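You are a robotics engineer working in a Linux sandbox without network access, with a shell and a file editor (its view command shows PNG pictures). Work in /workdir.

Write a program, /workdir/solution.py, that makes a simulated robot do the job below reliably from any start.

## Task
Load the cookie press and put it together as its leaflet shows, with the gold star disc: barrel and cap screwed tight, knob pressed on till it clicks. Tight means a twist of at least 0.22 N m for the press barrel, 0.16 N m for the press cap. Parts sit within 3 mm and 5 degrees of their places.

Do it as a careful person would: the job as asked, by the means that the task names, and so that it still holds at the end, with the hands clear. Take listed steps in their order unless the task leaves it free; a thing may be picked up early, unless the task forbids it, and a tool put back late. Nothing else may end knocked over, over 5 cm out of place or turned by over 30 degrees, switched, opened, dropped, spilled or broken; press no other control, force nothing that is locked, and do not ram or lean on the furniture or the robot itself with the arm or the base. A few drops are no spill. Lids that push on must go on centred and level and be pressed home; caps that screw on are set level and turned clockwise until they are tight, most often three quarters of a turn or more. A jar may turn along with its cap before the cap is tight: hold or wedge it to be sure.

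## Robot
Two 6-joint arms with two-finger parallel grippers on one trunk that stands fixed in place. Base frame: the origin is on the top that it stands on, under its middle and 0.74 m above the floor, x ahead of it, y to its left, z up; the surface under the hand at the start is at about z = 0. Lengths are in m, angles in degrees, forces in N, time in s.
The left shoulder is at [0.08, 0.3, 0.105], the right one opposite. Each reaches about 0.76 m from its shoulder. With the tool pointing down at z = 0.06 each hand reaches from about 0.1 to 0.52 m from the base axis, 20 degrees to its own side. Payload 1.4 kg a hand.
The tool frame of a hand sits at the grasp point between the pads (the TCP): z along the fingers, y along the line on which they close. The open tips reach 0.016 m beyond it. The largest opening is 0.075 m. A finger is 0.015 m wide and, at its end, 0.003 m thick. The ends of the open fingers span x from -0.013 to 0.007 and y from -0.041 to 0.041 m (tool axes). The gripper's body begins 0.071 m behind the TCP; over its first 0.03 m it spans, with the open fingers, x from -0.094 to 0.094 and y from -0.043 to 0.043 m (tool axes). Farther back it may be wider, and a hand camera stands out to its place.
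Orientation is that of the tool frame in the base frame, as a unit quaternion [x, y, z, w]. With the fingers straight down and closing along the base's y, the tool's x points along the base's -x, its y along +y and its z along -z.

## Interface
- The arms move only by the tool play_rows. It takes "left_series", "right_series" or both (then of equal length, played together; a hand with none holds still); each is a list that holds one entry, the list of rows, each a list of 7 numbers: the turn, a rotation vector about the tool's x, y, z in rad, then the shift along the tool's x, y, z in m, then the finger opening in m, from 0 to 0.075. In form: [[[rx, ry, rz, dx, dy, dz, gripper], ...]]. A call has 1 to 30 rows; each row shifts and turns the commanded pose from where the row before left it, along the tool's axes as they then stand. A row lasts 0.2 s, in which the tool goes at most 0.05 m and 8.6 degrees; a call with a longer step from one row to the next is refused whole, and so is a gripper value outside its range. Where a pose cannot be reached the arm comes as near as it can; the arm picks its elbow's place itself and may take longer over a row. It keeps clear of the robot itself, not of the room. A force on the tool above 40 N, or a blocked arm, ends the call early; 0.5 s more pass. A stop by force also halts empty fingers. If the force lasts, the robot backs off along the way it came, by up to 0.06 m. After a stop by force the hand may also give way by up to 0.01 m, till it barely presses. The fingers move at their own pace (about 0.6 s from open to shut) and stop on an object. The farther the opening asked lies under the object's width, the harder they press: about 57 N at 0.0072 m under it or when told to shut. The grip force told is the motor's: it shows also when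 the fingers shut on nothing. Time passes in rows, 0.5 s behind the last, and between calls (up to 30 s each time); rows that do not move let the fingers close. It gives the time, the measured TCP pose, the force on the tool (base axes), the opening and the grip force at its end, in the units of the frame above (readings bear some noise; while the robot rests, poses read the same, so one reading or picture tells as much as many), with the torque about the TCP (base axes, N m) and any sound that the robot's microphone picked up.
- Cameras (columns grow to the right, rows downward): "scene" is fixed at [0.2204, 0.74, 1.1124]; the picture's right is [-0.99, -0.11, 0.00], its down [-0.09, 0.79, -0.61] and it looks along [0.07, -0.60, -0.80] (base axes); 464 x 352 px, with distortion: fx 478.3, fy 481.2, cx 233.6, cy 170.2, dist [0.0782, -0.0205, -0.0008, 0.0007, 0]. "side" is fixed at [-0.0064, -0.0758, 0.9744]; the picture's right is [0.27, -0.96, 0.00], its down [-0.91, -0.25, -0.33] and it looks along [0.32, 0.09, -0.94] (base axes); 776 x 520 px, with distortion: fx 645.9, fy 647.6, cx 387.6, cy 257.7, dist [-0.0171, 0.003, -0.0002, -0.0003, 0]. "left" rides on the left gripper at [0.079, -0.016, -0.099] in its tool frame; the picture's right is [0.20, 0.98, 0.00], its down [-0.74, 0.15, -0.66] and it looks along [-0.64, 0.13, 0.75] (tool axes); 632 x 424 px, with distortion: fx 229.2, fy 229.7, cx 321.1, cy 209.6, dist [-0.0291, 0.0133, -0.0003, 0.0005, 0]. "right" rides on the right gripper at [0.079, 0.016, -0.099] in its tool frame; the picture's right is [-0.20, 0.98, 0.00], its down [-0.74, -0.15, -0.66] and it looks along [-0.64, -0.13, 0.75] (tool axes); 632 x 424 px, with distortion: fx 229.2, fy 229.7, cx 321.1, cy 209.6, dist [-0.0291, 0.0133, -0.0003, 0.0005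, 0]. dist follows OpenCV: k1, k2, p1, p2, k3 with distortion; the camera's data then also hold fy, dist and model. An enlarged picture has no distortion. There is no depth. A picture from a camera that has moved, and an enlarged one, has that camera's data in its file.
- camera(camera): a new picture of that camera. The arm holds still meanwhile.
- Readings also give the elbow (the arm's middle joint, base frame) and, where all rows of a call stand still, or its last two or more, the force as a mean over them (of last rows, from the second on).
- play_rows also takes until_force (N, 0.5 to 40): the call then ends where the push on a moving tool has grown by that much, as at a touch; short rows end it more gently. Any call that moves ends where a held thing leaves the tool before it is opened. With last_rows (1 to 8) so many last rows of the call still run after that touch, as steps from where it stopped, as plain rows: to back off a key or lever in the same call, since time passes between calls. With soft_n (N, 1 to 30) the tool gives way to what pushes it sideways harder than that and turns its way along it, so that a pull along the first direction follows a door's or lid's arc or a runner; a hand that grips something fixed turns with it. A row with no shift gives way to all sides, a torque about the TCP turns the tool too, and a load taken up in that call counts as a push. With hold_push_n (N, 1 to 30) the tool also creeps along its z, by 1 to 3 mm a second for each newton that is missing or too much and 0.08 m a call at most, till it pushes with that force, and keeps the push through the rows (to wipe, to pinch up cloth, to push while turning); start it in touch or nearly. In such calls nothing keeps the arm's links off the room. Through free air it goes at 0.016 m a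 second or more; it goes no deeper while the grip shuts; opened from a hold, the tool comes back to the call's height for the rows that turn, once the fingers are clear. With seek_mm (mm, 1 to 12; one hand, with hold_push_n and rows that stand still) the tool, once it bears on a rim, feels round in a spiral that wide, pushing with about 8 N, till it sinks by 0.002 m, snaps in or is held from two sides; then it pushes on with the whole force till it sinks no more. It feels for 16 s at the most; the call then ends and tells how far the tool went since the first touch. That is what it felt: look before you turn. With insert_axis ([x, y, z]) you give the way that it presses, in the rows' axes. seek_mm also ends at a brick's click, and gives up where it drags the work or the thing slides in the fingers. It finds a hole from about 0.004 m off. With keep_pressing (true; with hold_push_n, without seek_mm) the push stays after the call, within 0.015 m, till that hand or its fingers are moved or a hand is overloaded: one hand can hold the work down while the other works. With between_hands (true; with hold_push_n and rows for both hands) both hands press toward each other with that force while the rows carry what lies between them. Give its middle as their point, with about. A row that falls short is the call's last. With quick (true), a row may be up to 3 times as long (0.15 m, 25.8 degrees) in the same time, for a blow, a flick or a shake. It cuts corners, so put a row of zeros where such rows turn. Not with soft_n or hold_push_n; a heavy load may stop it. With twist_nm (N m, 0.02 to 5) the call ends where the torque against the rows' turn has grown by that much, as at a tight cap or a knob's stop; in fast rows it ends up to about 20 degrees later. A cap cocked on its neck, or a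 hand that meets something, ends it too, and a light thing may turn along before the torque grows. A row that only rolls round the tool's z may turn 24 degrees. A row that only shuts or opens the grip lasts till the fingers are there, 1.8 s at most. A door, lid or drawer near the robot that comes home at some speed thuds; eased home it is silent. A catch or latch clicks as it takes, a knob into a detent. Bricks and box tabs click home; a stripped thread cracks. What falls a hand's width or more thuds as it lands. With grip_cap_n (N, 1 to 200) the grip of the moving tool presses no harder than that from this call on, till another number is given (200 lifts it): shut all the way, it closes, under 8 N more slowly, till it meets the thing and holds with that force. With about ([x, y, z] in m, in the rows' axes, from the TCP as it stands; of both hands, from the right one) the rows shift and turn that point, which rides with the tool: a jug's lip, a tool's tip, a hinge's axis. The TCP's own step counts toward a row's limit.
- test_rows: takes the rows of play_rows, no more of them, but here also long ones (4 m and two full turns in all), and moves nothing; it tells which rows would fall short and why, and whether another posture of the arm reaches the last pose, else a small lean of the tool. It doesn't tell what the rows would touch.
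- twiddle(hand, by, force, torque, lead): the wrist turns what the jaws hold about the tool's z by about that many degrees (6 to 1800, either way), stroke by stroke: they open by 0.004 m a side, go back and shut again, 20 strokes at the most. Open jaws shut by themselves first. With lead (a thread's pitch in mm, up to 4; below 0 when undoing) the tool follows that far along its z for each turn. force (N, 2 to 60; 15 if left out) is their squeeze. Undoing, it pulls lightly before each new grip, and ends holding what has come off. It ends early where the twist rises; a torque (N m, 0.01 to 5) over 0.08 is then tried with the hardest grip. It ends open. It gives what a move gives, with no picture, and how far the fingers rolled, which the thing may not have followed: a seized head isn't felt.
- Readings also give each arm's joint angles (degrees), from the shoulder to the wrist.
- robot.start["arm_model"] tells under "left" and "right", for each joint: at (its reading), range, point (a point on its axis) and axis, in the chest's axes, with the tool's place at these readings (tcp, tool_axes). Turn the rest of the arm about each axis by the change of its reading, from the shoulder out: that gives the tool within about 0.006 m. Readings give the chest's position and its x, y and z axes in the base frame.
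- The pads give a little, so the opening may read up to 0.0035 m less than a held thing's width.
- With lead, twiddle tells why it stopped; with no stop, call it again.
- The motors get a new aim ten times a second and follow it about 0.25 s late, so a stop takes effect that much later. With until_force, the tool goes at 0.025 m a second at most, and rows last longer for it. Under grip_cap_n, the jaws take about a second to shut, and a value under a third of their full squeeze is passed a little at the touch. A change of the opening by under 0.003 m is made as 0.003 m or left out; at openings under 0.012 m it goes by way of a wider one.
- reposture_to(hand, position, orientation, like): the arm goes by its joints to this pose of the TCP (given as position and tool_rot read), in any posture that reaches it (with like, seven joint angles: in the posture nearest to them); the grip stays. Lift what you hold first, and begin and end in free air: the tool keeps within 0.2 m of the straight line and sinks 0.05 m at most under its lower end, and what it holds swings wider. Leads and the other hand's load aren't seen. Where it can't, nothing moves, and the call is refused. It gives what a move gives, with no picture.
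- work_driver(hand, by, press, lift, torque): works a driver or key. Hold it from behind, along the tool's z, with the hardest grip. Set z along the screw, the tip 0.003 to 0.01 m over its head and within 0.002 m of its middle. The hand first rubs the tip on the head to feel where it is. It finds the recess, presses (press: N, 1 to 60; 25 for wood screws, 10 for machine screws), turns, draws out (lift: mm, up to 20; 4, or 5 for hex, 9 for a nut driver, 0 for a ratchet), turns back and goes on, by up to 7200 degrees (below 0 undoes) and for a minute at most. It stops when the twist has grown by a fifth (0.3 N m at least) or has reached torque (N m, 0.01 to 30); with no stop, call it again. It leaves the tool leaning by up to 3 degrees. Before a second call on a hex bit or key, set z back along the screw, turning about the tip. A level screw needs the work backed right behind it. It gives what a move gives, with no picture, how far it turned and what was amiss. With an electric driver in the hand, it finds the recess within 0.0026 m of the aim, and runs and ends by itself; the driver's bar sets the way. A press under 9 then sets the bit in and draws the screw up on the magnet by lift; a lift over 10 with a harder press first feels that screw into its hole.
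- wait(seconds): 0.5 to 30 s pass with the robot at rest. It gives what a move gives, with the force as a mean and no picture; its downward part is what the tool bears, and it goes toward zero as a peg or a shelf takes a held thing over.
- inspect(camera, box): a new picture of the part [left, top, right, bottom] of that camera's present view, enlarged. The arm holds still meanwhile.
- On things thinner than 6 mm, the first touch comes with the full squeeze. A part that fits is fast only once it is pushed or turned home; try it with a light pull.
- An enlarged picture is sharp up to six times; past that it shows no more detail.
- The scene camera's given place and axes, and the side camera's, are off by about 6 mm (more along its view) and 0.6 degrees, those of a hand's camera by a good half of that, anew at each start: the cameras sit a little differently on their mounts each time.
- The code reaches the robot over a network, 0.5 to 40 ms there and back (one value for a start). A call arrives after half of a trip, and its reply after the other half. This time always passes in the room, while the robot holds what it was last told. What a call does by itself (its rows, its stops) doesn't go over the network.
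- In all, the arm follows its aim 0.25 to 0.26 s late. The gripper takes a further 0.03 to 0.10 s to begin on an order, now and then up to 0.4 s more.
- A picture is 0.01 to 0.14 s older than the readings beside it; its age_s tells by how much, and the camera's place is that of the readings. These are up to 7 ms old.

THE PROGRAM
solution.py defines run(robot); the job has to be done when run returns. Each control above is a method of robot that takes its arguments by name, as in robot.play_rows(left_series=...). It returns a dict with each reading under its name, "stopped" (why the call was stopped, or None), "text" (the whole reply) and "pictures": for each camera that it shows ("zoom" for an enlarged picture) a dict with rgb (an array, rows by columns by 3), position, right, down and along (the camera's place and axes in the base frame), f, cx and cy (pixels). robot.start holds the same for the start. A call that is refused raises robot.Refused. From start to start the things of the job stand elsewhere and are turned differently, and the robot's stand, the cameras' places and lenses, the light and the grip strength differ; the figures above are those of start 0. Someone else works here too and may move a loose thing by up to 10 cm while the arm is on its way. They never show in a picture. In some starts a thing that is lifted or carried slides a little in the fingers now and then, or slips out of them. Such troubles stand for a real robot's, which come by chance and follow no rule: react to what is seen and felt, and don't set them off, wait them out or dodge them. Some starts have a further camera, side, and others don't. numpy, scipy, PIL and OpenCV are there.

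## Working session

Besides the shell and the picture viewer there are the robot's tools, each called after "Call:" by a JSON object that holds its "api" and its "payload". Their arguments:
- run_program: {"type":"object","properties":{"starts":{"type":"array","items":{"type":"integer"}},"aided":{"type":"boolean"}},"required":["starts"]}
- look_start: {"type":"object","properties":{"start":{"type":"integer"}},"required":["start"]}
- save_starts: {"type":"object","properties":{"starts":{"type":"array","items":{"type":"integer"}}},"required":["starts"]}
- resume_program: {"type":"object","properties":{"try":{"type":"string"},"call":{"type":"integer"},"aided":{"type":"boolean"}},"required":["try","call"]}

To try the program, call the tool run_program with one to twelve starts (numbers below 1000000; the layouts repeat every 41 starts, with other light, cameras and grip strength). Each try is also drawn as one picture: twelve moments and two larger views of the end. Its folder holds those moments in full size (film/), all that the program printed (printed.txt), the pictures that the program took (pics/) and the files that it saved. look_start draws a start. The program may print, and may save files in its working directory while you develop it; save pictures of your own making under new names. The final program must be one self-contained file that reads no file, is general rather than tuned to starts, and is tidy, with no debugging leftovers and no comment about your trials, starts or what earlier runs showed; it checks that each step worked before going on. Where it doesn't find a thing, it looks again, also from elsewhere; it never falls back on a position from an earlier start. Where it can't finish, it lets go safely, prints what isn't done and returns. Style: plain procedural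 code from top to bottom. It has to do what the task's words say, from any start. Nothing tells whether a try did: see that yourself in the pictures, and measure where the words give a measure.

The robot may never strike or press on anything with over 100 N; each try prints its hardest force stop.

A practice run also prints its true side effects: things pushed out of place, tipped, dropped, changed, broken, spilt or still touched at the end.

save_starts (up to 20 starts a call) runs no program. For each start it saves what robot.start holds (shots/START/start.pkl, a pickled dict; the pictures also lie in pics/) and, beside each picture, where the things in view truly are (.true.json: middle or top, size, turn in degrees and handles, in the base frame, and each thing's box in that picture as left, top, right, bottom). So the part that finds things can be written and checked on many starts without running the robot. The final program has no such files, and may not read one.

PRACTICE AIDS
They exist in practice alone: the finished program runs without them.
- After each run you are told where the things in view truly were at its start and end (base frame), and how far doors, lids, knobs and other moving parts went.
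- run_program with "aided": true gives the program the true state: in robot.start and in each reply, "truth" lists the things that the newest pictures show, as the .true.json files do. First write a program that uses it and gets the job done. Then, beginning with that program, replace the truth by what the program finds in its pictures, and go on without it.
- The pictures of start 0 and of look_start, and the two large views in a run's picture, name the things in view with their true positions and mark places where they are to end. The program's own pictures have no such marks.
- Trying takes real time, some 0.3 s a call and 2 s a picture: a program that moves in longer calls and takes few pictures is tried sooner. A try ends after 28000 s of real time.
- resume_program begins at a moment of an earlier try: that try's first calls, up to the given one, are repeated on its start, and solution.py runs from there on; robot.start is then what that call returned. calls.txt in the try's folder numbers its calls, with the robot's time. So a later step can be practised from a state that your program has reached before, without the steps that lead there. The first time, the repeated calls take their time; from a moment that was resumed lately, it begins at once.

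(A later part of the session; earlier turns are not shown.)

```bash
cd /workdir; cat src/f_build.py
```

```text
# ---------------------------------------------------------------- building the press

LIFT = 19.0  # the plunger is held this far off the dough while the knob is pressed on
FOOT, MOUTH, CAP, COLLAR, ROD = ("foot", 0), ("mouth", 117), ("cap", 119), ("collar", 135), ("rod", 148)
# The leaflet's steps: the height of each part's seat, the height at which it first meets the
# press, and the pieces of the press that it is aimed by.
STEPS = {
    "gold disc": (20, 34, (FOOT,)),
    "barrel": (24, 34, (FOOT,)),
    "brown dough": (24, 129, (MOUTH,)),
    "cream dough": (48, 129, (MOUTH,)),
    "pink dough": (72, 129, (MOUTH,)),
    "plunger": (96, 129, (MOUTH,)),
    "cap": (119, 179, (MOUTH, ROD)),
    "collar": (135, 179, (CAP, ROD)),
    "knob": (168, 179 + LIFT, (CAP, COLLAR, ("rod", 148 + LIFT))),
}
DROPPED_IN = ("gold disc", *SOFT)        # the fingers can't follow these into the bore
TWISTS = {"barrel": 0.22, "cap": 0.16}   # N m
THREAD = 6.0                             # a screwed part first rests this far above its seat
# A part comes down this far beyond the place that the camera sees it over.
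DRIFTS = {**dict.fromkeys(SOFT, 1.7), "plunger": -1.1, "cap": 0.9, "collar": -1.0, "knob": 0.9}
TIP_CORNERS = np.array([(-7, 0, 16), (7, 0, 16)])


def set_press(pose):
    for name, height in job["stack"].items():
        places[name] = shift(origin(pose) + height * Z)


def picture_of_press(hand, shape, spread):
    low, high, radius = extent(shape)
    size = np.hypot(radius, (high - low) / 2) + 2 * spread + 4
    picture = close_up(hand, origin(places["foot"], (low + high) / 2), size)
    if picture is None:
        raise Trouble("the press is out of view")
    if arms[hand]["held"]:
        rings = [(r * cos(turn), r * sin(turn), z)
                 for r, z, edge in SECTIONS[arms[hand]["held"][0]] for turn in range(0, 360, 20)]
        cover(picture, apply(held_pose(hand), np.array(rings)))
    return picture


def fit_rod(picture, shape, press):
    """The press's pose as its rod has it, which may stand a little aside or, if held up, too low."""
    press, is_held_up = facing(press, picture["eye"])[0], shape[-1] != ROD
    offsets = np.array([(0, y, z) for y in np.arange(-4, 4.1, 0.25)
                        for z in np.arange(-7 if is_held_up else -1, 1.1, 0.5)])
    poses = press @ shift(offsets)
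    ratings = rate_poses(picture, shape, poses, max(picture["focal"] / 300, 1.2), 1.0, shape[-1:])
    best = poses[np.argmax(ratings - ((offsets / [1, 25, 40]) ** 2).sum(axis=1))]
    return polish(picture, shape[-1:], best, best, (0.5, 0.2), (2, 1.2))[0]


def look_at_press(hand, shape, spread, least=0.38):
    """Measure the pose of the press from some pieces of it; a rod among them has the last word."""
    picture, high = picture_of_press(hand, shape, spread), extent(shape)[1]
    body = tuple(piece for piece in shape if piece[0] != "rod")
    press, rating = fit_shape(picture, body, places["foot"], (spread, 0.7))
    print("  press", shape[0][0], round(rating, 2), origin(press), np.degrees(axis_of(press)[:2]))  # DEV
    if rating < least:
        raise Trouble("the press is not where it was")
    set_press(shift(origin(press, high) - high * Z))
    return press if body == shape else fit_rod(picture, shape, press)


def aim(hand, name, level, tolerance, spread, beyond=0.0):
    """Bring the held part over the axis of the press, or so far beyond it as the camera sees it."""
    shape = STEPS[name][2]
    top = extent(shape)[1]
    for _ in range(6):
        held = look_at_held(hand, (1, 1.5))
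        press = look_at_press(hand, shape, spread, 0.3 if name == "barrel" else 0.38)
        axis = unit(axis_of(press) + Z)
        away = unit((origin(held) - origin(eye_pose(hand))) * [1, 1, 0])
        target = origin(press, top) + (level - top) * axis + beyond * away
        error, tilt = target - origin(held), angle_between(axis_of(held), axis)
        print("  aim", level, error, round(tilt, 2)); LOG.setdefault("aims", []).append((CALLS[0], name, level, held, press, axis, away, top))  # DEV
        goal = shift(target) @ swing(axis_of(held), axis) @ shift(-origin(held)) @ tool_pose(hand)
        if norm(error[:2]) < tolerance and abs(error[2]) < 2 * tolerance and tilt < tolerance:
            break
        slide(hand, goal, 0.8 * tolerance)
        spread = 1.5
    return goal


def stages_for(name):
    """The poses that a part passes through over the press, for each way round that it may be."""
    seat, mouth = STEPS[name][:2]
    lowest = mouth + 3 if name in DROPPED_IN else seat + (LIFT if name == "knob" else 2)
    goals = shift(origin(places["foot"], lowest)) @ spin(Z, ROLLS)
    turned = [goals @ spin(Z, -80)] if name in TWISTS else []
    return [shift((mouth + 22 - lowest) * Z) @ goals, goals, *turned]


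def plan_fitting(name):
    """A grasp with which a part can go straight onto the press, or None."""
    if name not in places:
        search(name)
    upward = axis_of(places[name])[2]
    if (abs(upward) if name in EITHER_WAY_UP else upward) < 0.75:
        return None
    hovers, goals, *turned = stages_for(name)
    return plan_grasp(name, [goals, hovers, *turned], 0, FITTING_LEANS)


def take_for_fitting(name):
    """Grip a part so that it can be fitted, standing it up first if need be; the hand."""
    for _ in range(7):
        plan = plan_fitting(name)
        if plan is None:
            stand_up(name)
        elif take(name, *plan):
            return plan[0]
    raise Trouble(f"the {name} could not be picked up")


def finger_reach(hand):
    """The height, on the held part's axis, of the lowest corner of the fingers."""
    return apply(inv(arms[hand]["held"][1]), TIP_CORNERS)[:, 2].min()


def feel_for_pin(hand, level):
    """Rub the knob round on the pin's top, ever harder sideways; whether the tool sinks to this level."""
    joints, point = arms[hand]["joints"], origin(held_pose(hand))
    for first in range(0, 1440, 180):
        turns = first + np.arange(0, 180, 30)
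        forces = [(1 + turn / 500) * np.array([cos(turn), sin(turn), 0]) - 3.5 * Z for turn in turns]
        stopped = drive(hand, [pushing(hand, joints, point, force) for force in forces], 6)
        print("  feel", first, origin(held_pose(hand)) - point)  # DEV
        if stopped or origin(tool_pose(hand))[2] < level or norm((origin(held_pose(hand)) - point)[:2]) > 8:
            break
    relax(hand)
    return origin(tool_pose(hand))[2] < level + 1 and norm((origin(held_pose(hand)) - point)[:2]) < 7.5


def set_on(name):
    """Fetch a part and lower it into or onto the press; the hand, which still holds it."""
    seat, mouth, shape = STEPS[name]
    hand = take_for_fitting(name)
    lift(hand)
    carry(hand, stages_for(name)[:2], 0)
    aim(hand, name, mouth + 14, 2.0, 4)
    for beyond in np.array([0.0, 0.0, -1.3, 1.3, -2.6, 2.6]) - DRIFTS.get(name, 0):
        level = mouth + 3 + max(-finger_reach(hand), 0)
        start = aim(hand, name, level, 1.2 if name in DROPPED_IN else 0.9, 1.5, beyond)
        if name in DROPPED_IN:
            way = level - mouth - (3.5 if name in SOFT else 1.5) + finger_reach(hand)
            is_in = lower(hand, start, way, make_up=4) > way - 3
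        else:
            way = level - seat - THREAD * (name in TWISTS) - LIFT * (name == "knob")
            is_in = lower(hand, start, way + 4) > way - 5
        if name in SOFT and norm((origin(tool_pose(hand)) - origin(start))[:2]) > 1.9:
            is_in = False  # dough that rubs on the mouth turns in the fingers, and would jam
        if name == "barrel":
            held = look_at_held(hand, (1, 1.5))
            is_in = origin(inv(look_at_press(hand, shape, 1.0, 0)) @ held)[2] < mouth - 2
        if name == "knob" and not is_in:
            is_in = feel_for_pin(hand, origin(start)[2] - way + 5)
        if is_in:
            return hand
        slide(hand, shift((origin(start) - origin(tool_pose(hand)) + 3) * Z) @ tool_pose(hand), 3)
    raise Trouble(f"the {name} won't go in")


def shows_hole(picture, press):
    """Whether the dark hole in the foot shows, which the disc would cover."""
    ring = apply(press, np.array([(13 * cos(turn), 13 * sin(turn), 24) for turn in range(0, 360, 10)]))
    reddish, bluish, level = np.median(arms[picture["hand"]]["wood"], axis=0)
    red = np.median(pixel_values(colour_logs(picture)[0], project(picture, ring), 0))
    print("  hole %.2f" % (red - level - reddish))  # DEV
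    return red < level + reddish - 0.7


def height_over_seat(hand, name):
    """How far a part stands above its seat on the press; infinite if it isn't seen there."""
    part = ((name, STEPS[name][0]),)
    rest = tuple(piece for piece in job["stack"].items() if piece[0] != name)
    picture = picture_of_press(hand, rest + part, 2)
    press = fit_shape(picture, rest + part, places["foot"], (3, 0.7))[0]
    highest = 5 if name == "gold disc" else 8  # any higher, the foot's rim would pass for the disc's
    offsets = np.array([(0, y, z) for y in np.arange(-2, 2.1, 0.5) for z in np.arange(-8, highest + 0.1, 0.5)])
    poses, width = press @ shift(offsets), max(picture["focal"] / 300, 1.2)
    below, above = (rate_poses(picture, rest + part, poses, width, 1.5, pieces) for pieces in (rest, part))
    print("  height", name, origin(press), "rest %.2f %.2f" % (below.max(), np.median(below)), offsets[below.argmax()][1:], "part %.2f %.2f" % (above.max(), np.median(above)), offsets[above.argmax()][1:])  # DEV
    if above.max() < 0.45 or name == "gold disc" and (above.max() < 0.6 or shows_hole(picture, press)):
        return np.inf
    return (offsets[above.argmax()] - offsets[below.argmax()])[2]


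def is_seated(hand, name):
    """Whether a part that has left the fingers is in its place; else note if it lies askew on top."""
    seat, mouth = STEPS[name][:2]
    places.pop(name, None)
    if -4.5 < height_over_seat(hand, name) < 4.5 + THREAD * (name in TWISTS):
        return True
    top = min(mouth, 179)
    guesses = places["foot"] @ shift(np.linspace(max(seat + 8, top - 40), top, 5)[:, None] * Z)
    picture = close_up(hand, origin(guesses[2], LENGTH[name] / 2), LENGTH[name] / 2 + 55)
    if picture:
        pose, rating = fit_shape(picture, alone(name), guesses, (6, 15))
        print("  askew", name, round(rating, 2), origin(pose), axis_of(pose), has_paint(picture, name, pose))  # DEV
        if name == "gold disc":  # it mirrors the room, so its slant has to tell and not its paint
            is_askew = rating > 0.55 and abs(axis_of(pose)[2]) < cos(17)
        else:
            is_askew = rating > 0.6 and has_paint(picture, name, pose) > 0.25 and origin(pose)[2] > seat + 6
        if is_askew:
            places[name] = pose
    return False


def nudge(hand, name):
    """With shut fingers, stroke a part that lies aslant in the mouth: dough tips upright toward its
    high side, and the disc slides off the rim toward its low side."""
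    pose = places.pop(name)
    axis = axis_of(pose) * np.sign(axis_of(pose)[2])
    uphill = unit(Z - axis[2] * axis)
    touch = origin(pose, LENGTH[name] / 2) + (LENGTH[name] * axis + RADIUS[name] * uphill) / 2
    stroke = unit(uphill * [1, 1, 0]) * (9 if name in SOFT else -9)
    set_fingers(hand, 0, 20)
    tool = tool_pose(hand)
    tips = apply(tool, TIP_CORNERS)
    start = shift(touch + 8 * Z - tips[tips[:, 2].argmin()]) @ tool
    slide(hand, shift(6 * Z) @ start, 2, 8)
    slide(hand, start, 1, 8)
    lower(hand, start, 12)
    drive(hand, [joints_for(hand, shift(stroke - 13 * Z) @ start)], 2)
    print("  nudged", origin(tool_pose(hand)) - origin(start), load_at(hand, touch))  # DEV
    relax(hand)
    slide(hand, shift(6 * Z) @ start, 3)
    slide(hand, tool, 3)
    set_fingers(hand, opening_for(name))


def gets_seated(hand, name):
    """Whether a part that has left the fingers is in its place, if need be after a few nudges."""
    for nudges in range(5):
        if is_seated(hand, name):
            return True
        if nudges == 4 or name not in places or name not in DROPPED_IN:
            return False
        nudge(hand, name)


def add_to_press(name):
    job["stack"][name] = STEPS[name][0]
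    set_press(places["foot"])


def fit_loose(name):
    """Set a part in. If it isn't seen in its seat, it may have ended up elsewhere."""
    hand = set_on(name)
    release(hand)
    draw_back(hand)
    if not gets_seated(hand, name) and (name in places or attempt(search, name)):
        raise Trouble(f"the {name} is not in its seat")
    add_to_press(name)


# ---------------------------------------------------------------- screwing

def arc(hand, tool, centre, way, push):
    """Commands that carry the tool round an upright axis, pushing down, as far as there is room."""
    turns = spin(Z, way * np.arange(0.0, 131, 5))
    path = joints_for(hand, shift(centre) @ turns @ shift(-centre) @ tool)
    least = np.clip(joint_room(path[0]) - 0.5, -1, 3)
    path = path[np.cumprod(joint_room(path) > least) > 0]
    if len(path) == 0:
        raise Trouble(f"the {hand} arm has no room to turn")
    body = len(UPPER_BALLS) + len(FORE_BALLS) + len(WRIST_BALLS) + len(PALM_BALLS) + 1
    room = room_around(hand, path, 75)[:, :body].min(axis=1)
    commands = np.array([pushing(hand, joints, centre, -push * Z) for joints in path])
    usable = (joint_room(commands) > least) & (room > min(room[0] - 1, 0))
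    return commands[:max(np.cumprod(usable).sum(), 1)]


def turn_stroke(hand, push, enough):
    """Turn the held part clockwise till the arm's reach ends, the twist is enough or the foot
    starts to wander; the twist reached. The push keeps the foot from turning along."""
    centre = origin(tool_pose(hand), PAD)
    path = arc(hand, tool_pose(hand), centre, -1, push)
    twists = [0.0]
    while len(path):
        count = 4 if twists[-1] < 0.12 else 2
        stopped = drive(hand, path[:count], 6)
        if stopped == "out of reach":
            break
        if stopped:
            raise Trouble(f"the turn was stopped: {stopped}")
        path, pads = path[count:], origin(tool_pose(hand), PAD)
        twists.append((job["reply"][hand + "_wrist_torque"][2] - load_at(hand, pads)[5] - 0.05) / 2)
        if min(twists[-2:]) > enough or twists[-1] > enough + 0.15 or norm((pads - centre)[:2]) > 9:
            break
    print("  stroke", push, len(path), np.array(twists[1:]), origin(tool_pose(hand), PAD) - centre)  # DEV
    return max(min(twists[-2:]), twists[-1] - 0.15)


def regrip(hand, name, grasp):
    """Swing the open hand back round a part on the press and grip it anew."""
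    top = origin(places[name], LENGTH[name])
    upright = nearest_like(shift(top - LENGTH[name] * Z), tool_pose(hand) @ inv(grasp))
    back = arc(hand, upright @ grasp, top, 1, 0)
    drive(hand, back[:max(len(back) - 1, 1)], 10)
    zero_strain(hand)
    pose, rating = look_closely(hand, alone(name), upright, (2, 2))
    print("  regrip", round(rating, 2), origin(pose))  # DEV
    if rating < 0.45:
        raise Trouble(f"the {name} is not where it was let go")
    bottom = origin(pose, LENGTH[name]) - LENGTH[name] * Z
    set_press(shift([*bottom[:2], origin(places["foot"])[2]]))
    places[name] = nearest_like(shift(bottom), tool_pose(hand) @ inv(grasp))
    slide(hand, places[name] @ grasp, 1)
    grip(hand, name)
    relax(hand)


def fit_screwed(name):
    """Set a part on, unless it is on already, and turn it stroke by stroke till it is tight."""
    hand = take_for_fitting(name) if name in job["stack"] else set_on(name)
    job["stack"][name] = STEPS[name][0]
    grasp, push, enough = inv(arms[hand]["held"][1]), 18, TWISTS[name] + 0.14
    for stroke in range(14):
        twist = turn_stroke(hand, push, enough)
        release(hand)
        set_fingers(hand, 75)
        if twist > TWISTS[name] + 0.04 or stroke > 5:
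            set_press(shift([*origin(places[name], LENGTH[name])[:2], origin(places["foot"])[2]]))
            if height_over_seat(hand, name) < 2.6:
                if twist > enough or push >= 26 and twist > TWISTS[name] + 0.04:
                    draw_back(hand)
                    return
                push = min(push + 4, 30)
        regrip(hand, name, grasp)
    raise Trouble(f"the {name} does not get tight")
```

```bash
cd /workdir; cat src/g_knob.py src/h_run.py src/x_dev.py src/y_run.py; cat mk.sh; cat ed.py
```

```text
# ---------------------------------------------------------------- the knob

PINCH_HEIGHT, PIN_HEIGHT, KNOB_HEIGHT = 158.5, 178.0, 188.0 + LIFT
PIN_LEANS = (24, 31, 38, 45, 52)


def approaches(hand, height, leans, rises):
    """Poses, in the frame of the press, for taking hold of its axis at this height; their costs."""
    grasps = (spin(Z, ROLLS) @ grasp_poses(height, np.array(leans))[:, None]).reshape(-1, 4, 4)
    tools = places["foot"] @ grasps
    stages = [shift(rise * Z) @ tools @ shift(-back * Z) for rise in rises for back in (0, STAND_OFF)]
    return grasps, posture_costs(hand, stages, 36) + job["failures"] * job["random"].uniform(0, 0.3, len(tools))


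def cheapest(grasps, costs):
    if np.isinf(costs.min()):
        raise Trouble("there is no way to get at the press")
    return grasps[costs.argmin()]


def plan_pinch():
    """The left hand's hold on the rod that leaves the right hand the most room for pin and knob."""
    pinches, costs = approaches("left", PINCH_HEIGHT, (82, 90), (0,))
    for k in np.flatnonzero(np.isfinite(costs)):
        arms["left"]["post"] = joints_for("left", places["foot"] @ pinches[k])
        costs[k] += approaches("right", PIN_HEIGHT, PIN_LEANS, (0, LIFT))[1].min()
        costs[k] += 2 * approaches("right", KNOB_HEIGHT, (31, 38), (0, 33))[1].min()
    arms["left"]["post"] = posture("left", PARKED)
    return cheapest(pinches, costs)


def close_in(hand, grasp, shape, width, force):
    """Bring the fingers to a pose in the frame of the press, looking on the way, and shut them."""
    for distance in (22, 0):
        look_at_press(hand, shape, 3)
        slide(hand, places["foot"] @ grasp @ shift(-distance * Z), 1.0, 6)
    set_fingers(hand, 0, force)
    if not -4 < arms[hand]["gap"] - width < 4:
        raise Trouble(f"the plunger is not in the {hand} hand's fingers")


def hold_plunger_up(pinch):
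    """The right hand lifts the plunger by its pin, and the left pinches the rod above the collar."""
    pin = cheapest(*approaches("right", PIN_HEIGHT, PIN_LEANS, (0, LIFT)))
    arms["left"]["post"] = joints_for("left", places["foot"] @ pinch @ shift(-STAND_OFF * Z))
    travel("left", arms["left"]["post"])
    travel("right", joints_for("right", places["foot"] @ pin @ shift(-STAND_OFF * Z)))
    set_fingers("right", 30)
    close_in("right", pin, (CAP, COLLAR, ROD), 7.5, 30)
    slide("right", shift(LIFT * Z) @ tool_pose("right"), 1.0, 5)
    close_in("left", pinch, (CAP,), 10.8, 200)
    relax("left")
    arms["left"]["post"], job["free"] = arms["left"]["joints"], ("right",)
    job["stack"]["plunger"] += LIFT
    set_press(places["foot"])
    relax("right")
    set_fingers("right", 30)
    draw_back("right")


def let_go_of_rod():
    relax("left")
    set_fingers("left", 36)
    arms["left"]["post"], job["free"] = posture("left", PARKED), HANDS
    job["stack"]["plunger"] = STEPS["plunger"][0]
    draw_back("left")


def press_home(hand):
    """Push the held knob down, harder and harder, till it is heard to click."""
    joints, point = arms[hand]["joints"], origin(held_pose(hand))
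    for force in range(4, 40, 3):
        stopped = drive(hand, [pushing(hand, joints, point, -force * Z)], 3)
        if any(sound in str(job["reply"].get("heard")) for sound in ("snap", "click")):
            print("  click at", force, load_at(hand, point))  # DEV
            relax(hand)
            return
        if stopped:
            break
    raise Trouble("the knob did not click")


def fit_knob(name):
    """Pressing the knob on would crush the dough, so the left hand takes the push off the plunger."""
    for _ in range(6):
        set_fingers("left", 36)
        pinch = plan_pinch()
        if name not in places:
            search(name)
        arms["left"]["post"], job["free"] = joints_for("left", places["foot"] @ pinch), ("right",)
        is_ready = origin(places[name])[2] < 100 and plan_fitting(name) is not None
        if is_ready:
            break
        arms["left"]["post"], job["free"] = posture("left", PARKED), HANDS
        stand_up(name)
    else:
        raise Trouble("the right hand can't get at the knob")
    hold_plunger_up(pinch)
    press_home(set_on(name))
    job["stack"][name] = STEPS[name][0]
    let_go_of_rod()
    lower("right", tool_pose("right"), LIFT)
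    release("right")
    draw_back("right")
    if not abs(height_over_seat("right", name)) < 3.5:
        print("the knob clicked, but is not seen at its height")


# ---------------------------------------------------------------- the job

def get_clear(hand, name):
    """Open the fingers and draw back or, with the part still in them, lift it off the press."""
    relax(hand)
    if arms[hand]["held"] and name not in job["stack"] and attempt(look_at_held, hand, (3, 8)):
        seat, mouth = STEPS[name][:2]
        bottom = origin(inv(places["foot"]) @ held_pose(hand))
        if name in TWISTS and norm(bottom[:2]) < 5 and bottom[2] < seat + THREAD + 2:
            add_to_press(name)  # its thread has caught, and it would take the press along
        else:
            if is_at_press(hand) and bottom[2] < mouth + 15:
                slide(hand, shift((mouth + 22 - bottom[2]) * Z) @ tool_pose(hand), 5)
            return
    arms[hand]["held"] = None
    set_fingers(hand, max(opening_for(name), arms[hand]["opening"]))
    if clearance(hand, arms[hand]["joints"], arms[hand]["gap"]) < 20:
        draw_back(hand)


def is_at_press(hand):
    return norm((origin(tool_pose(hand)) - origin(places["foot"]))[:2]) < 80


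def find_press():
    search("foot")
    set_press(places["foot"])


def check_press(hand):
    """Make sure of where the press stands, and search for it if it has been moved."""
    shape = (CAP,) if "cap" in job["stack"] else (MOUTH,) if "barrel" in job["stack"] else (FOOT,)
    if attempt(look_at_press, hand, shape, 5):
        return True
    find_press()
    return False


def visit_press(hand):
    for _ in range(2):
        view = cheapest(*approaches(hand, extent(tuple(job["stack"].items()))[1] + 10, (17, 24, 31, 38), (0,)))
        travel(hand, joints_for(hand, places["foot"] @ view @ shift(-STAND_OFF * Z)))
        if check_press(hand):
            return
    raise Trouble("the press is lost from sight")


def recover(name):
    """After trouble, get back to empty hands and see what has become of the press and the part."""
    hand = job["busy"]
    was_at_press = is_at_press(hand)
    attempt(get_clear, hand, name)
    if job["free"] != HANDS:
        attempt(let_go_of_rod)
    if arms[hand]["held"]:
        put_down(hand)
    if was_at_press:
        visit_press(hand)
        if name not in places and gets_seated(hand, name):
            add_to_press(name)
            if name == "knob":  # it sits on the pin, but has not clicked
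                del job["stack"][name]


def fit(name):
    """Do one step of the leaflet, trying again after trouble; whether it is done."""
    step = fit_knob if name == "knob" else fit_screwed if name in TWISTS else fit_loose
    job["misses"] = 0
    for job["failures"] in range(6):
        if not any(arms[hand]["held"] for hand in HANDS) and attempt(step, name):
            return True
        attempt(recover, name)
        if name in job["stack"] and name not in TWISTS:
            return True
    return False


def let_go(hand):
    """Lower what the hand holds till it bears on something, and open the fingers."""
    relax(hand)
    lower(hand, tool_pose(hand), max(lowest_point(arms[hand]["held"][0], held_pose(hand)), 0) + 4)
    release(hand)
    draw_back(hand)


def park(hand):
    if arms[hand]["held"]:
        attempt(let_go, hand)
    job["busy"], arms[hand]["post"] = hand, posture(hand, PARKED)
    travel(hand, arms[hand]["post"])


def run(robot):
    begin(robot)
    to_do = list(STEPS)
    if attempt(survey) and ("foot" in places or attempt(find_press)):
        set_press(places["foot"])
        mark("surveyed")  # DEV
        while to_do and fit(to_do[0]):
            mark(to_do[0])  # DEV
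            to_do.pop(0)
    for hand in sorted(HANDS, key=lambda hand: hand != job["busy"]):
        attempt(park, hand)
    print("not done: " + ", ".join(to_do) if to_do else "the cookie press is loaded and put together")


# ---- development only
import pickle, time, traceback
np.set_printoptions(precision=2, suppress=True, linewidth=200)
LOG = {"pics": [], "plays": [], "marks": []}
CALLS = [0]
import builtins
DEVLOG = open('dev.txt', 'w')
def print(*a):
    builtins.print(*a, file=DEVLOG, flush=True)
    if not str(a[0]).startswith((' ', '==')): builtins.print('[%d]' % CALLS[0], *a)
class Spy:
    def __init__(s, r): s.r = r; s.start = r.start; s.Refused = r.Refused
    def __getattr__(s, k):
        f = getattr(s.r, k)
        def g(**kw):
            CALLS[0] += 1; r = f(**kw)
            if k == 'inspect':
                z = r['pictures']['zoom']; h = kw['camera']
                LOG['pics'].append(dict(call=CALLS[0], hand=h, box=kw['box'], q=arms[h]['joints'], gap=arms[h]['gap'], f=z['f'], cx=z['cx'], cy=z['cy'], tag=job.get('tag'), foot=places.get('foot'), held=arms[h]['held'], truth=r.get('truth'), by=[f.name for f in traceback.extract_stack()[-7:-1]]))
            else:
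                LOG['plays'].append((CALLS[0], k, kw, {a: b for a, b in r.items() if a != 'pictures'}))
                if r.get('stopped') or r.get('heard') or 'short' in r.get('text', '') and k != 'test_rows': print('  [%d] %s | %s' % (CALLS[0], r.get('stopped'), notes(r)))
            return r
        return g
def mark(tag):
    job['tag'] = tag
    st = pickle.dumps(({k: v for k, v in job.items() if k not in ('robot', 'reply')}, arms, places))
    LOG['marks'].append((CALLS[0], tag, st)); print('== call', CALLS[0], tag, 'cpu %.0f' % time.process_time())
def dump(): pickle.dump(LOG, open('log.pkl', 'wb'))
def restore(robot, run, tag):
    L = pickle.load(open('/workdir/runs/%s/log.pkl' % run, 'rb')); c, _, st = [m for m in L['marks'] if m[1] == tag][-1]
    j, a, p = pickle.loads(st); begin(Spy(robot)); job.update(j); [arms[h].update(a[h]) for h in HANDS]; places.update(p); job['stack'] = dict(job['stack']); CALLS[0] = c; take_readings(robot.start)
def show(hand, tag=''):
    r = job['reply']; T = tool_pose(hand)
    print('   ', tag, 'tcp', origin(T).round(1), 'Fz', r[hand + '_ft_force'][2], 'Mz', r[hand + '_wrist_torque'][2], 'load', load_at(hand, origin(T, PAD)), notes(r))
def peek(point, half=22, cam='scene'):
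    p = job['robot'].r.start['pictures'].get(cam) if 'pictures' in job['robot'].r.start else None
    c = dict(scene=([220.4, 740, 1112.4], [-0.99, -0.11, 0], [-0.09, 0.79, -0.61], [0.07, -0.6, -0.8], 479, 233.6, 170.2), side=([-6.4, -75.8, 974.4], [.27, -.96, 0], [-.91, -.25, -.33], [.32, .09, -.94], 646, 387.6, 257.7))[cam]
    d = np.array(point) - c[0]; z = d @ c[3]; u, v = c[5] + c[4] * (d @ c[1]) / z, c[6] + c[4] * (d @ c[2]) / z
    CALLS[0] += 1; z = job['robot'].r.inspect(camera=cam, box=[int(u - 1.4 * half), int(v - half), int(u + 1.4 * half), int(v + half)])['pictures']['zoom']
    cv2.imwrite('peek%04d.png' % CALLS[0], z['rgb'][:, :, ::-1])
def notes(r): return ' / '.join(l for l in r['text'].split('\n') if not l.startswith(('time:', 'left_', 'right_', 'chest')) and 'joints allow' not in l)[:260]
real_run = run
def run(robot):
    try: real_run(Spy(robot))
    except Exception: print(traceback.format_exc()[-700:])
    mark('end'); dump()
cat src/[a-w]_*.py src/x_dev.py ${1:-src/y_run.py} > solution.py; python3 -m py_compile solution.py
import re
def sub(f,a,b,n=1):
    s=open('src/'+f).read(); assert s.count(a)>=1,(f,a); assert n==0 or s.count(a)==n,(f,a,s.count(a)); open('src/'+f,'w').write(s.replace(a,b))
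def fun(f,name,new):
    """replace a whole top-level function"""
    s=open('src/'+f).read(); m=re.search(r'^def %s\(.*?(?=^\S|\Z)'%name,s,re.S|re.M) ; 
    m=re.search(r'^def %s\([^\n]*\n(?:(?:[ \t][^\n]*)?\n)*'%name,s,re.M); assert m,(f,name)
    tail=m.group(0)[len(m.group(0).rstrip('\n')):]
    open('src/'+f,'w').write(s[:m.start()]+((new.strip('\n')+tail) if new.strip() else '')+s[m.end():])
```

```bash
cd /workdir; cat src/a_arm.py src/d_plan.py
```

```text
"""Load the cookie press and put it together.

Lengths are in mm and angles in degrees; a pose is a 4x4 matrix. A part's pose has its origin in
the middle of the face that ends up lowest, and its z along the part's axis.
"""
from functools import lru_cache
from itertools import product

import cv2
import numpy as np
from numpy.linalg import inv, norm
from scipy.optimize import least_squares
from scipy.sparse.csgraph import dijkstra
from scipy.spatial.distance import cdist
from scipy.spatial.transform import Rotation

X, Y, Z = np.eye(3)
HANDS = ("right", "left")
SIDE = {"right": -1, "left": 1}

job = {}      # the robot, its last reply, the leaflet, and what has been seen and fitted so far
arms = {}     # for each hand: joints, finger gap, arm error, camera mount and what it holds
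places = {}   # the last known pose of each loose part


class Trouble(Exception):
    """A step did not work out."""


def attempt(step, *arguments):
    """Run a step; whether it went without trouble."""
    try:
        step(*arguments)
    except (Trouble, job["robot"].Refused) as trouble:
        print("trouble:", trouble)
        return False
    return True


# ---------------------------------------------------------------- geometry

def unit(v):
    return v / (norm(v, axis=-1, keepdims=True) + 1e-12)


def sin(degrees):
    return np.sin(np.radians(degrees))


def cos(degrees):
    return np.cos(np.radians(degrees))


def atan(y, x):
    return np.degrees(np.arctan2(y, x))


def angle_between(a, b):
    return atan(norm(np.cross(a, b), axis=-1), np.sum(a * b, axis=-1))


def shift(offset):
    offset = np.asarray(offset, float)
    pose = np.tile(np.eye(4), offset.shape[:-1] + (1, 1))
    pose[..., :3, 3] = offset
    return pose


def spin(axis, degrees=1.0):
    """The turn about an axis; without an angle, the axis is a rotation vector."""
    vector = np.asarray(axis, float) * np.radians(degrees)[..., None]
    pose = shift(0 * vector)
    turns = Rotation.from_rotvec(vector.reshape(-1, 3)).as_matrix()
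    pose[..., :3, :3] = turns.reshape(vector.shape + (3,))
    return pose


def turn_of(pose):
    return Rotation.from_matrix(pose[..., :3, :3]).as_rotvec(degrees=True)


def swing(a, b):
    """The shortest turn that takes direction a to direction b."""
    return spin(unit(np.cross(a, b) + 1e-9 * X), angle_between(a, b))


def apply(pose, points):
    return points @ np.swapaxes(pose[..., :3, :3], -1, -2) + pose[..., None, :3, 3]


def origin(pose, height=0.0):
    return pose[..., :3, 3] + height * pose[..., :3, 2]


def axis_of(pose):
    return pose[..., :3, 2]


# ---------------------------------------------------------------- the arms

UPPER_ARM, FOREARM, FOREARM_BEND, WRIST_LINK = 264.0, 252.3, 13.76, 74.0
TOOL = np.array([44.0, 0.0, 166.3])
LOWEST = np.array([-148.0, -88.0, 2.0, -88.0, -88.0, -118.0])
HIGHEST = np.array([148.0, 118.0, 175.0, 88.0, 88.0, 118.0])
STIFFNESS = np.radians([80.0, 80.0, 80.0, 10.0, 10.0, 10.0])  # N m for each degree
# An arm's error: six joint offsets, the lean of its base about x and y, and a shift.
USUAL_ERROR = np.array([0.0, 0.45, 0.4, 0.0, 0.0, 0.0, 0.0, -1.0, 0.0, 0.0, 3.0])
ERROR_SPREAD = np.array([0.5, 0.4, 0.5, 3.0, 1.5, 1.5, 0.2, 0.3, 3.0, 3.0, 3.0])
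MOUNT = {"left": shift([79.0, -16.0, -99.0]) @ spin([-34.37, -27.95, 74.70]),
         "right": shift([79.0, 16.0, -99.0]) @ spin([-29.50, -36.26, 96.80])}


def base_of(hand):
    return np.array([60.0, 300.0 * SIDE[hand], 105.0])


def links(hand, joints):
    """The poses of upper arm, forearm, wrist link and tool, as the joints read."""
    q = np.moveaxis(np.asarray(joints, float), -1, 0)
    upper = shift(base_of(hand)) @ spin(Z, q[0]) @ shift(20 * X) @ spin(Y, q[1])
    fore = upper @ shift(UPPER_ARM * Z) @ spin(Y, q[2] - FOREARM_BEND)
    wrist = fore @ shift(FOREARM * Z) @ spin(Y, q[3] + FOREARM_BEND)
    tool = wrist @ shift(WRIST_LINK * Z) @ spin(X, q[4]) @ spin(Z, q[5]) @ shift(TOOL)
    return upper, fore, wrist, tool


def solve_joints(hand, tool):
    """The joints at which the tool reads this pose; NaN out of reach."""
    centre = origin(tool @ shift(-TOOL)) - base_of(hand)
    yaw = atan(centre[..., 1], centre[..., 0])
    along = axis_of(spin(Z, -yaw) @ tool)
    pitch = atan(along[..., 0], along[..., 2]) % 360
    side = -atan(along[..., 1], np.hypot(along[..., 0], along[..., 2]))
    rest = spin(X, -side) @ spin(Y, -pitch) @ spin(Z, -yaw) @ tool
    out = norm(centre[..., :2], axis=-1) - 20 - WRIST_LINK * sin(pitch)
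    up = centre[..., 2] - WRIST_LINK * cos(pitch)
    fold = (out ** 2 + up ** 2 - UPPER_ARM ** 2 - FOREARM ** 2) / (2 * UPPER_ARM * FOREARM)
    bend = np.degrees(np.arccos(np.where(abs(fold) < 1, fold, np.nan)))
    shoulder = atan(out, up) - atan(FOREARM * sin(bend), UPPER_ARM + FOREARM * fold)
    elbow = bend + FOREARM_BEND
    roll = atan(rest[..., 1, 0], rest[..., 0, 0])
    return np.stack([yaw, shoulder, elbow, pitch - shoulder - elbow, side, roll], axis=-1)


def joint_room(joints):
    """How far the nearest joint is from its limit."""
    return np.nan_to_num(np.minimum(joints - LOWEST, HIGHEST - joints), nan=-99).min(axis=-1)


def joint_error(joints, error):
    """The joints' offsets, and the sag of the wrist under the gripper's weight."""
    sag = np.zeros(np.shape(joints))
    sag[..., 3] = 0.95 * sin(joints[..., 1:4].sum(axis=-1))
    sag[..., 4] = -0.84 * sin(joints[..., 4])
    return error[:6] + sag


def base_error(hand, error):
    """The arm is zeroed in its rest pose, so there only the error's shift remains."""
    rest = shift([400.0, 300.0 * SIDE[hand], 120.0]) @ spin(Y, 180)
    joints = solve_joints(hand, rest)
    lean = spin([error[6], error[7], 0.0])
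    reached = lean @ links(hand, joints + joint_error(joints, error))[3]
    return shift(origin(rest) - origin(reached) + error[8:]) @ lean


def true_links(hand, joints, error=None):
    error = arms[hand]["error"] if error is None else error
    base = base_error(hand, error)
    return [base @ link for link in links(hand, joints + joint_error(joints, error))]


def tool_pose(hand):
    """Where the tool truly is."""
    return true_links(hand, arms[hand]["joints"])[3]


def joints_for(hand, tool):
    """The joint readings at which the tool truly has this pose."""
    error = arms[hand]["error"]
    joints = solve_joints(hand, inv(base_error(hand, error)) @ tool)
    return joints - joint_error(joints - error[:6], error)


def take_readings(reply):
    job["reply"] = reply
    for hand in HANDS:
        tool = shift(1000 * np.array(reply[hand + "_position"]))
        tool[:3, :3] = Rotation.from_quat(reply[hand + "_tool_rot"]).as_matrix()
        angles = posture(hand, np.delete(reply[hand + "_joint angles"], 2) - np.array([0, 0, 0, 0, 90, 0]))
        arms[hand]["joints"] = (angles + solve_joints(hand, tool)) / 2
        arms[hand]["gap"] = 1000 * reply[hand + "_finger_gap"]
    return reply


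def play(hand, postures, **options):
    """One row to each posture. After a stop, or short of a row, the robot goes on from where it is."""
    poses = links(hand, [arms[hand]["command"], *postures])[3]
    moves = inv(poses[:-1]) @ poses[1:]
    rows = np.c_[np.radians(turn_of(moves)), origin(moves) / 1000, [arms[hand]["opening"] / 1000] * len(moves)]
    reply = take_readings(job["robot"].play_rows(**{hand + "_series": [rows.round(9).tolist()]}, **options))
    stopped = reply["stopped"] or "out of reach" in reply["text"] and "out of reach"
    arms[hand]["command"] = postures[-1]
    for side in HANDS:
        if stopped and (side == hand or side + " hand" in stopped):
            arms[side]["command"] = arms[side]["joints"]
    return stopped


def drive(hand, path, step):
    """Lead the command through these postures, evenly in joint space; what stopped it, if anything."""
    postures = []
    for start, end in zip([arms[hand]["command"], *path], path):
        count = 1
        while True:
            line = np.linspace(start, end, count + 1)
            poses = links(hand, line)[3]
            moves = inv(poses[:-1]) @ poses[1:]
            excess = max(norm(origin(moves), axis=1).max() / step, norm(turn_of(moves), axis=1).max() / 8)
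            if excess <= 1:
                break
            count = max(count + 1, int(count * excess))
        postures += list(line[1:])
    for first in range(0, len(postures), 30):
        some = postures[first:first + 30]
        stopped = play(hand, some)
        if stopped and "left the tool" in stopped:  # squashed dough sets this off too; a look will tell
            return drive(hand, postures[first + norm(some - arms[hand]["joints"], axis=1).argmin():], step)
        if stopped:
            return stopped
    return None


def set_fingers(hand, opening, force=200):
    arms[hand]["opening"] = float(np.clip(opening, 0, 75))
    play(hand, [arms[hand]["command"]], grip_cap_n=force)
    play(hand, [arms[hand]["command"]] * 2)


def levers(hand, joints, point):
    """Each joint's torque for a unit force (N) and a unit torque (N m) at a point of the tool."""
    tool = true_links(hand, joints)[3]
    nudges = true_links(hand, joints + 0.01 * np.eye(6))[3] @ inv(tool)
    return np.c_[(apply(nudges, point[None])[:, 0] - point) / 1000, np.radians(turn_of(nudges))] / np.radians(0.01)


def pushing(hand, joints, point, force):
    """The command that makes the soft joints push with this force while they stand at these angles."""
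    return joints + levers(hand, joints, point)[:, :3] @ force / STIFFNESS


def load_at(hand, point):
    """The force and torque that the tool exerts, from how far the joints trail their command."""
    joints = arms[hand]["joints"]
    likely = np.array([4.0, 4.0, 20.0, 0.15, 0.15, 1.0])
    slopes = levers(hand, joints, point) * likely / STIFFNESS[:, None]
    trail = arms[hand]["command"] - joints
    return likely * np.linalg.solve(slopes.T @ slopes + 0.1 * np.eye(6), slopes.T @ trail)


def strain(hand):
    """By how many degrees the joints trail their command; friction alone makes up to one."""
    return abs(arms[hand]["command"] - arms[hand]["joints"]).max()


def zero_strain(hand):
    """In free air, what the joints trail by beyond friction is load or drift of the command."""
    trail = arms[hand]["command"] - arms[hand]["joints"]
    arms[hand]["command"] = arms[hand]["joints"] + np.clip(trail, -0.4, 0.4)


def relax(hand):
    """Take any push off the joints, so that the hand doesn't spring on when it lets go."""
    for limit in (0.7, 0.9, 1.3, 1.8):
        if strain(hand) < limit:
            break
        drive(hand, [arms[hand]["joints"]], 8)


# ---------------------------------------------------------------- keeping clear

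# Balls that enclose a link, with some room to spare: x, y, z and radius in the link's frame.
UPPER_BALLS = np.array([(0, 0, z, 45) for z in (0, 70, 140, 205, 264)])
FORE_BALLS = np.array([(-45, 0, 50, 50), (-35, 0, 120, 42), (-18, 0, 190, 42), (0, 0, 252, 50)])
WRIST_BALLS = np.array([(0, 0, 74, 48), (-45, 0, 74, 42), (-80, 0, 74, 42)])
PALM_BALLS = np.array([(-44, 0, -135, 42), (-44, 0, -100, 42), (20, 0, -112, 22), (48, 0, -112, 22)]
                      + [(x, y, -74, 24) for x in (-80, -44, -8) for y in (-30, 0, 30)])
FINGER_BALLS = np.array([(5, 1.5, 13.5, 2.5), (-5, 1.5, 13.5, 2.5), (4, 2.5, 4, 4), (-12, 2.5, 2, 4),
                         (2, 4, -10, 6.5), (-14, 4, -12, 6.5), (-27, 4, -12, 6.5), (-2, 10, -28, 11),
                         (-22, 10, -30, 11), (-41, 10, -30, 11), (-5, 14, -48, 15), (-33, 14, -50, 15),
                         (-60, 14, -48, 15), (-84, 14, -58, 15)])
STAND_BALLS = np.array([(60, 300, z, 62) for z in (60, 110)]
                       + [(-10, 0, z, 52) for z in (30, 75)] + [(-50, 0, z, 55) for z in range(120, 500, 80)])
BASE_PLATE = np.array([(24, 200, -50), (94, 400, 53)])  # two corners of the space over the left one
BOARD = np.array([125.0, 85.0, 10.0])
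WALL = 690.0
LEAFLET_WIDTH, LEAFLET_LENGTH, LEAFLET_LEAN = 420.0, 300.0, 28.0


def arm_balls(hand, joints, gap):
    """Centres and radii of the balls about an arm, from the shoulder out to what it holds."""
    upper, fore, wrist, tool = true_links(hand, joints)
    fingers = FINGER_BALLS + [0, gap / 2, 0, 0]
    on_tool = [PALM_BALLS, [(*origin(MOUNT[hand]), 36)], fingers, fingers * [1, -1, 1, 1]]
    if arms[hand]["held"]:
        name, grasp = arms[hand]["held"]
        heights = np.linspace(8, LENGTH[name] - 8, int(LENGTH[name] / 25) + 1)
        on_tool.append([(*origin(grasp, height), RADIUS[name] + 2) for height in heights])
    groups = ((upper, UPPER_BALLS), (fore, FORE_BALLS), (wrist, WRIST_BALLS), (tool, np.vstack(on_tool)))
    return (np.concatenate([apply(link, balls[:, :3]) for link, balls in groups], axis=-2),
            np.concatenate([balls[:, 3] for link, balls in groups]))


@lru_cache(maxsize=None)
def distances_around(name):
    """The distance from a part, holes left out, as a map over height and radius in mm."""
    inside = np.zeros((330, 140), np.uint8)
    cv2.fillPoly(inside, [np.int32(16 * (np.array(SECTIONS[name])[:, :2] + [0, 110]))], 1, shift=4)
    inside = np.maximum.accumulate(inside[:, ::-1], axis=1)[:, ::-1]
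    return cv2.distanceTransform(np.uint8(inside == 0), cv2.DIST_L2, 5)


def box_distance(pose, low, high, points):
    local = apply(inv(pose), points)
    outside = np.maximum(low - local, local - high)
    return norm(np.maximum(outside, 0), axis=-1) + np.minimum(outside.max(axis=-1), 0)


def ball_distance(centres, radii, points):
    return (cdist(points.reshape(-1, 3), centres) - radii).min(axis=1).reshape(points.shape[:-1])


def room_at(points):
    """The distance from these points to the things on the table."""
    room = WALL - points[..., 0]
    for name, pose in places.items():
        local = apply(inv(pose), points)
        row = np.clip(local[..., 2] + 110.5, 0, 329).astype(int)
        column = np.clip(np.hypot(local[..., 0], local[..., 1]) + 0.5, 0, 139).astype(int)
        room = np.minimum(room, distances_around(name)[row, column])
    for pose in job["boards"]:
        room = np.minimum(room, box_distance(pose, -BOARD - 3, BOARD + [3, 3, 0], points))
    if job["leaflet"] is not None:
        half = LEAFLET_WIDTH / 2 + 6
        room = np.minimum(room, box_distance(job["leaflet"], (0, -half, -300), (300, half, LEAFLET_LENGTH + 6), points))
    return room


def room_around(hand, joints, gap):
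    """The distance from each ball of this arm to anything else, for one posture or many."""
    centres, radii = arm_balls(hand, joints, gap)
    room = np.minimum(centres[..., 2], room_at(centres))
    upper, fore = len(UPPER_BALLS), len(UPPER_BALLS) + len(FORE_BALLS)
    other = other_hand(hand)
    outer, other_arm = centres[..., upper:, :], arm_balls(other, arms[other]["post"], arms[other]["gap"])
    mirrored = outer * [1, 0, 1] + abs(outer) * Y
    body = np.minimum(ball_distance(STAND_BALLS[:, :3], STAND_BALLS[:, 3], mirrored),
                      box_distance(np.eye(4), *BASE_PLATE, mirrored) - 9)
    body += np.maximum(radii[upper:] - 22, 0)  # the body's own outline has room to spare for these
    room[..., upper:] = np.minimum.reduce([room[..., upper:], body, ball_distance(*other_arm, outer)])
    own = norm(centres[..., fore:, None, :] - centres[..., None, :upper - 1, :], axis=-1) - radii[:upper - 1]
    room[..., fore:] = np.minimum(room[..., fore:], own.min(axis=-1))
    return room - radii


def clearance(hand, joints, gap):
    return room_around(hand, joints, gap).min(axis=-1)


# ---------------------------------------------------------------- moving

# Postures of the right arm; the left arm's are their mirror images.
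PARKED = (-30, -5, 92, 83, 0, 0)
VIEWS = [(41, -17, 106, 79, -11, 42), (52, 11, 69, 81, -10, 69), (45, 6, 92, 56, -35, 100),
         (61, -9, 112, 83, 44, -79), (35, -20, 116, 79, 45, -96), (7, -7, 110, 83, 40, -99)]
BLOCKED = 2.5  # a joint that trails its command by more than this has met something
JOINT_WEIGHTS = np.array([1.0, 1.0, 0.8, 0.5, 0.5, 0.3])


def other_hand(hand):
    return HANDS[1 - HANDS.index(hand)]


def posture(hand, joints):
    return np.array(joints, float) * (1 if hand == "right" else np.array([-1, 1, 1, 1, -1, -1]))


def joint_distance(one, other):
    return norm((one - other) * JOINT_WEIGHTS, axis=-1)


def find_path(hand, goal):
    """Postures that lead to the goal clear of everything, or None."""
    start, gap = arms[hand]["joints"], arms[hand]["gap"]
    start_room, goal_room = clearance(hand, np.array([start, goal]), gap) - 1.5
    random = job["random"]
    nodes = start + random.uniform(-0.1, 1.1, (400, 1)).clip(0, 1) * (goal - start)
    nodes += random.normal(size=(400, 6)) * random.uniform(0.2, 1.5, (400, 1)) * [15, 15, 18, 22, 22, 25]
    nodes = nodes[joint_room(nodes) > 3]
    nodes = np.vstack([start, goal, nodes[clearance(hand, nodes, gap) > 18][:90]])
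    lengths = joint_distance(nodes[:, None], nodes) + 5
    checked = set()
    for _ in range(300):
        before = dijkstra(lengths, indices=1, return_predecessors=True)[1]
        if before[0] < 0:
            break
        route = [0]
        while route[-1] != 1:
            route.append(before[route[-1]])
        for one, other in set(zip(route, route[1:])) - checked:
            line = np.linspace(nodes[one], nodes[other], int(lengths[one, other] / 1.2))
            needed = np.minimum(start_room + joint_distance(line, start), goal_room + joint_distance(line, goal))
            if np.any(clearance(hand, line, gap) < np.minimum(needed, 14)):
                lengths[one, other] = lengths[other, one] = 0
                break
            checked.add((one, other))
        else:
            return list(nodes[route[1:]])
    return None


def miss(hand, goal):
    """By how many mm and degrees the tool reads off this posture."""
    move = inv(links(hand, arms[hand]["joints"])[3]) @ links(hand, goal)[3]
    return norm(origin(move)), norm(turn_of(move))


def settle(hand, goal, tolerance):
    """The joints stick short of their command, so lead it a little beyond what is missing."""
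    for _ in range(6):
        distance, angle = miss(hand, goal)
        if distance < tolerance and angle < max(tolerance, 1) or strain(hand) > BLOCKED:
            break
        drive(hand, [arms[hand]["command"] + 0.7 * (goal - arms[hand]["joints"])], 10)


def travel(hand, goal):
    """Go to a posture by a free way, with the other arm at its post."""
    other = other_hand(hand)
    if job["busy"] == other:
        travel(other, arms[other]["post"])
    job["busy"] = hand
    for _ in range(4):
        path = find_path(hand, goal)
        if path:
            stopped = drive(hand, path, 20 if arms[hand]["held"] else 30)
            if stopped and stopped != "out of reach":
                raise Trouble(f"the {hand} arm was stopped on its way: {stopped}")
            if strain(hand) < BLOCKED:
                zero_strain(hand)
            settle(hand, goal, 3)
            if miss(hand, goal)[0] < 8:
                return
            relax(hand)
    raise Trouble(f"the {hand} arm finds no way")


def straight_path(hand, goal):
    """Postures that take the tool in a straight line to this true pose."""
    start = tool_pose(hand)
    move = inv(start) @ goal
    shares = np.linspace(0, 1, int(max(norm(origin(move)) / 10, norm(turn_of(move)) / 6)) + 2)[1:]
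    path = joints_for(hand, start @ shift(shares[:, None] * origin(move)) @ spin(turn_of(move), shares))
    if joint_room(path).min() < -1:
        raise Trouble(f"the {hand} arm can't reach that far")
    return path


def slide(hand, goal, tolerance=1.5, step=12):
    """Move the tool straight to a true pose."""
    path = straight_path(hand, goal)
    stopped = drive(hand, path, step)
    if not stopped:
        settle(hand, path[-1], tolerance)
    if (stopped or strain(hand) > BLOCKED) and miss(hand, path[-1])[0] > tolerance + 2:
        relax(hand)
        raise Trouble(f"the {hand} hand did not get there: {stopped or 'it met something'}")


def survey():
    """Look over the table with both hands' cameras."""
    for hand in HANDS:
        slide(hand, shift([-25, 0, 20]) @ tool_pose(hand) @ spin(Y, -10), 5)
        drive(hand, [posture(hand, PARKED)], 30)
    overviews = []
    for hand in HANDS:
        calibrate_mount(hand)
        for view in VIEWS:
            travel(hand, posture(hand, view))
            survey_view(hand, overviews)
    find_board(overviews, ("cap", "collar"))
    find_board(overviews, ("gold disc", "silver disc", "black disc"))


def begin(robot):
    job.update(robot=robot, random=np.random.default_rng(1), leaflet=None, boards=[], sightings=[], busy=None,
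               stack={"foot": 0.0}, failures=0, misses=0, free=HANDS)
    places.clear()
    for hand in HANDS:
        arms[hand] = {"error": USUAL_ERROR, "mount": MOUNT[hand], "opening": 75.0, "held": None,
                      "wood": [], "post": posture(hand, PARKED)}
    take_readings(robot.start)
    for hand in HANDS:
        arms[hand]["command"] = arms[hand]["joints"]
```

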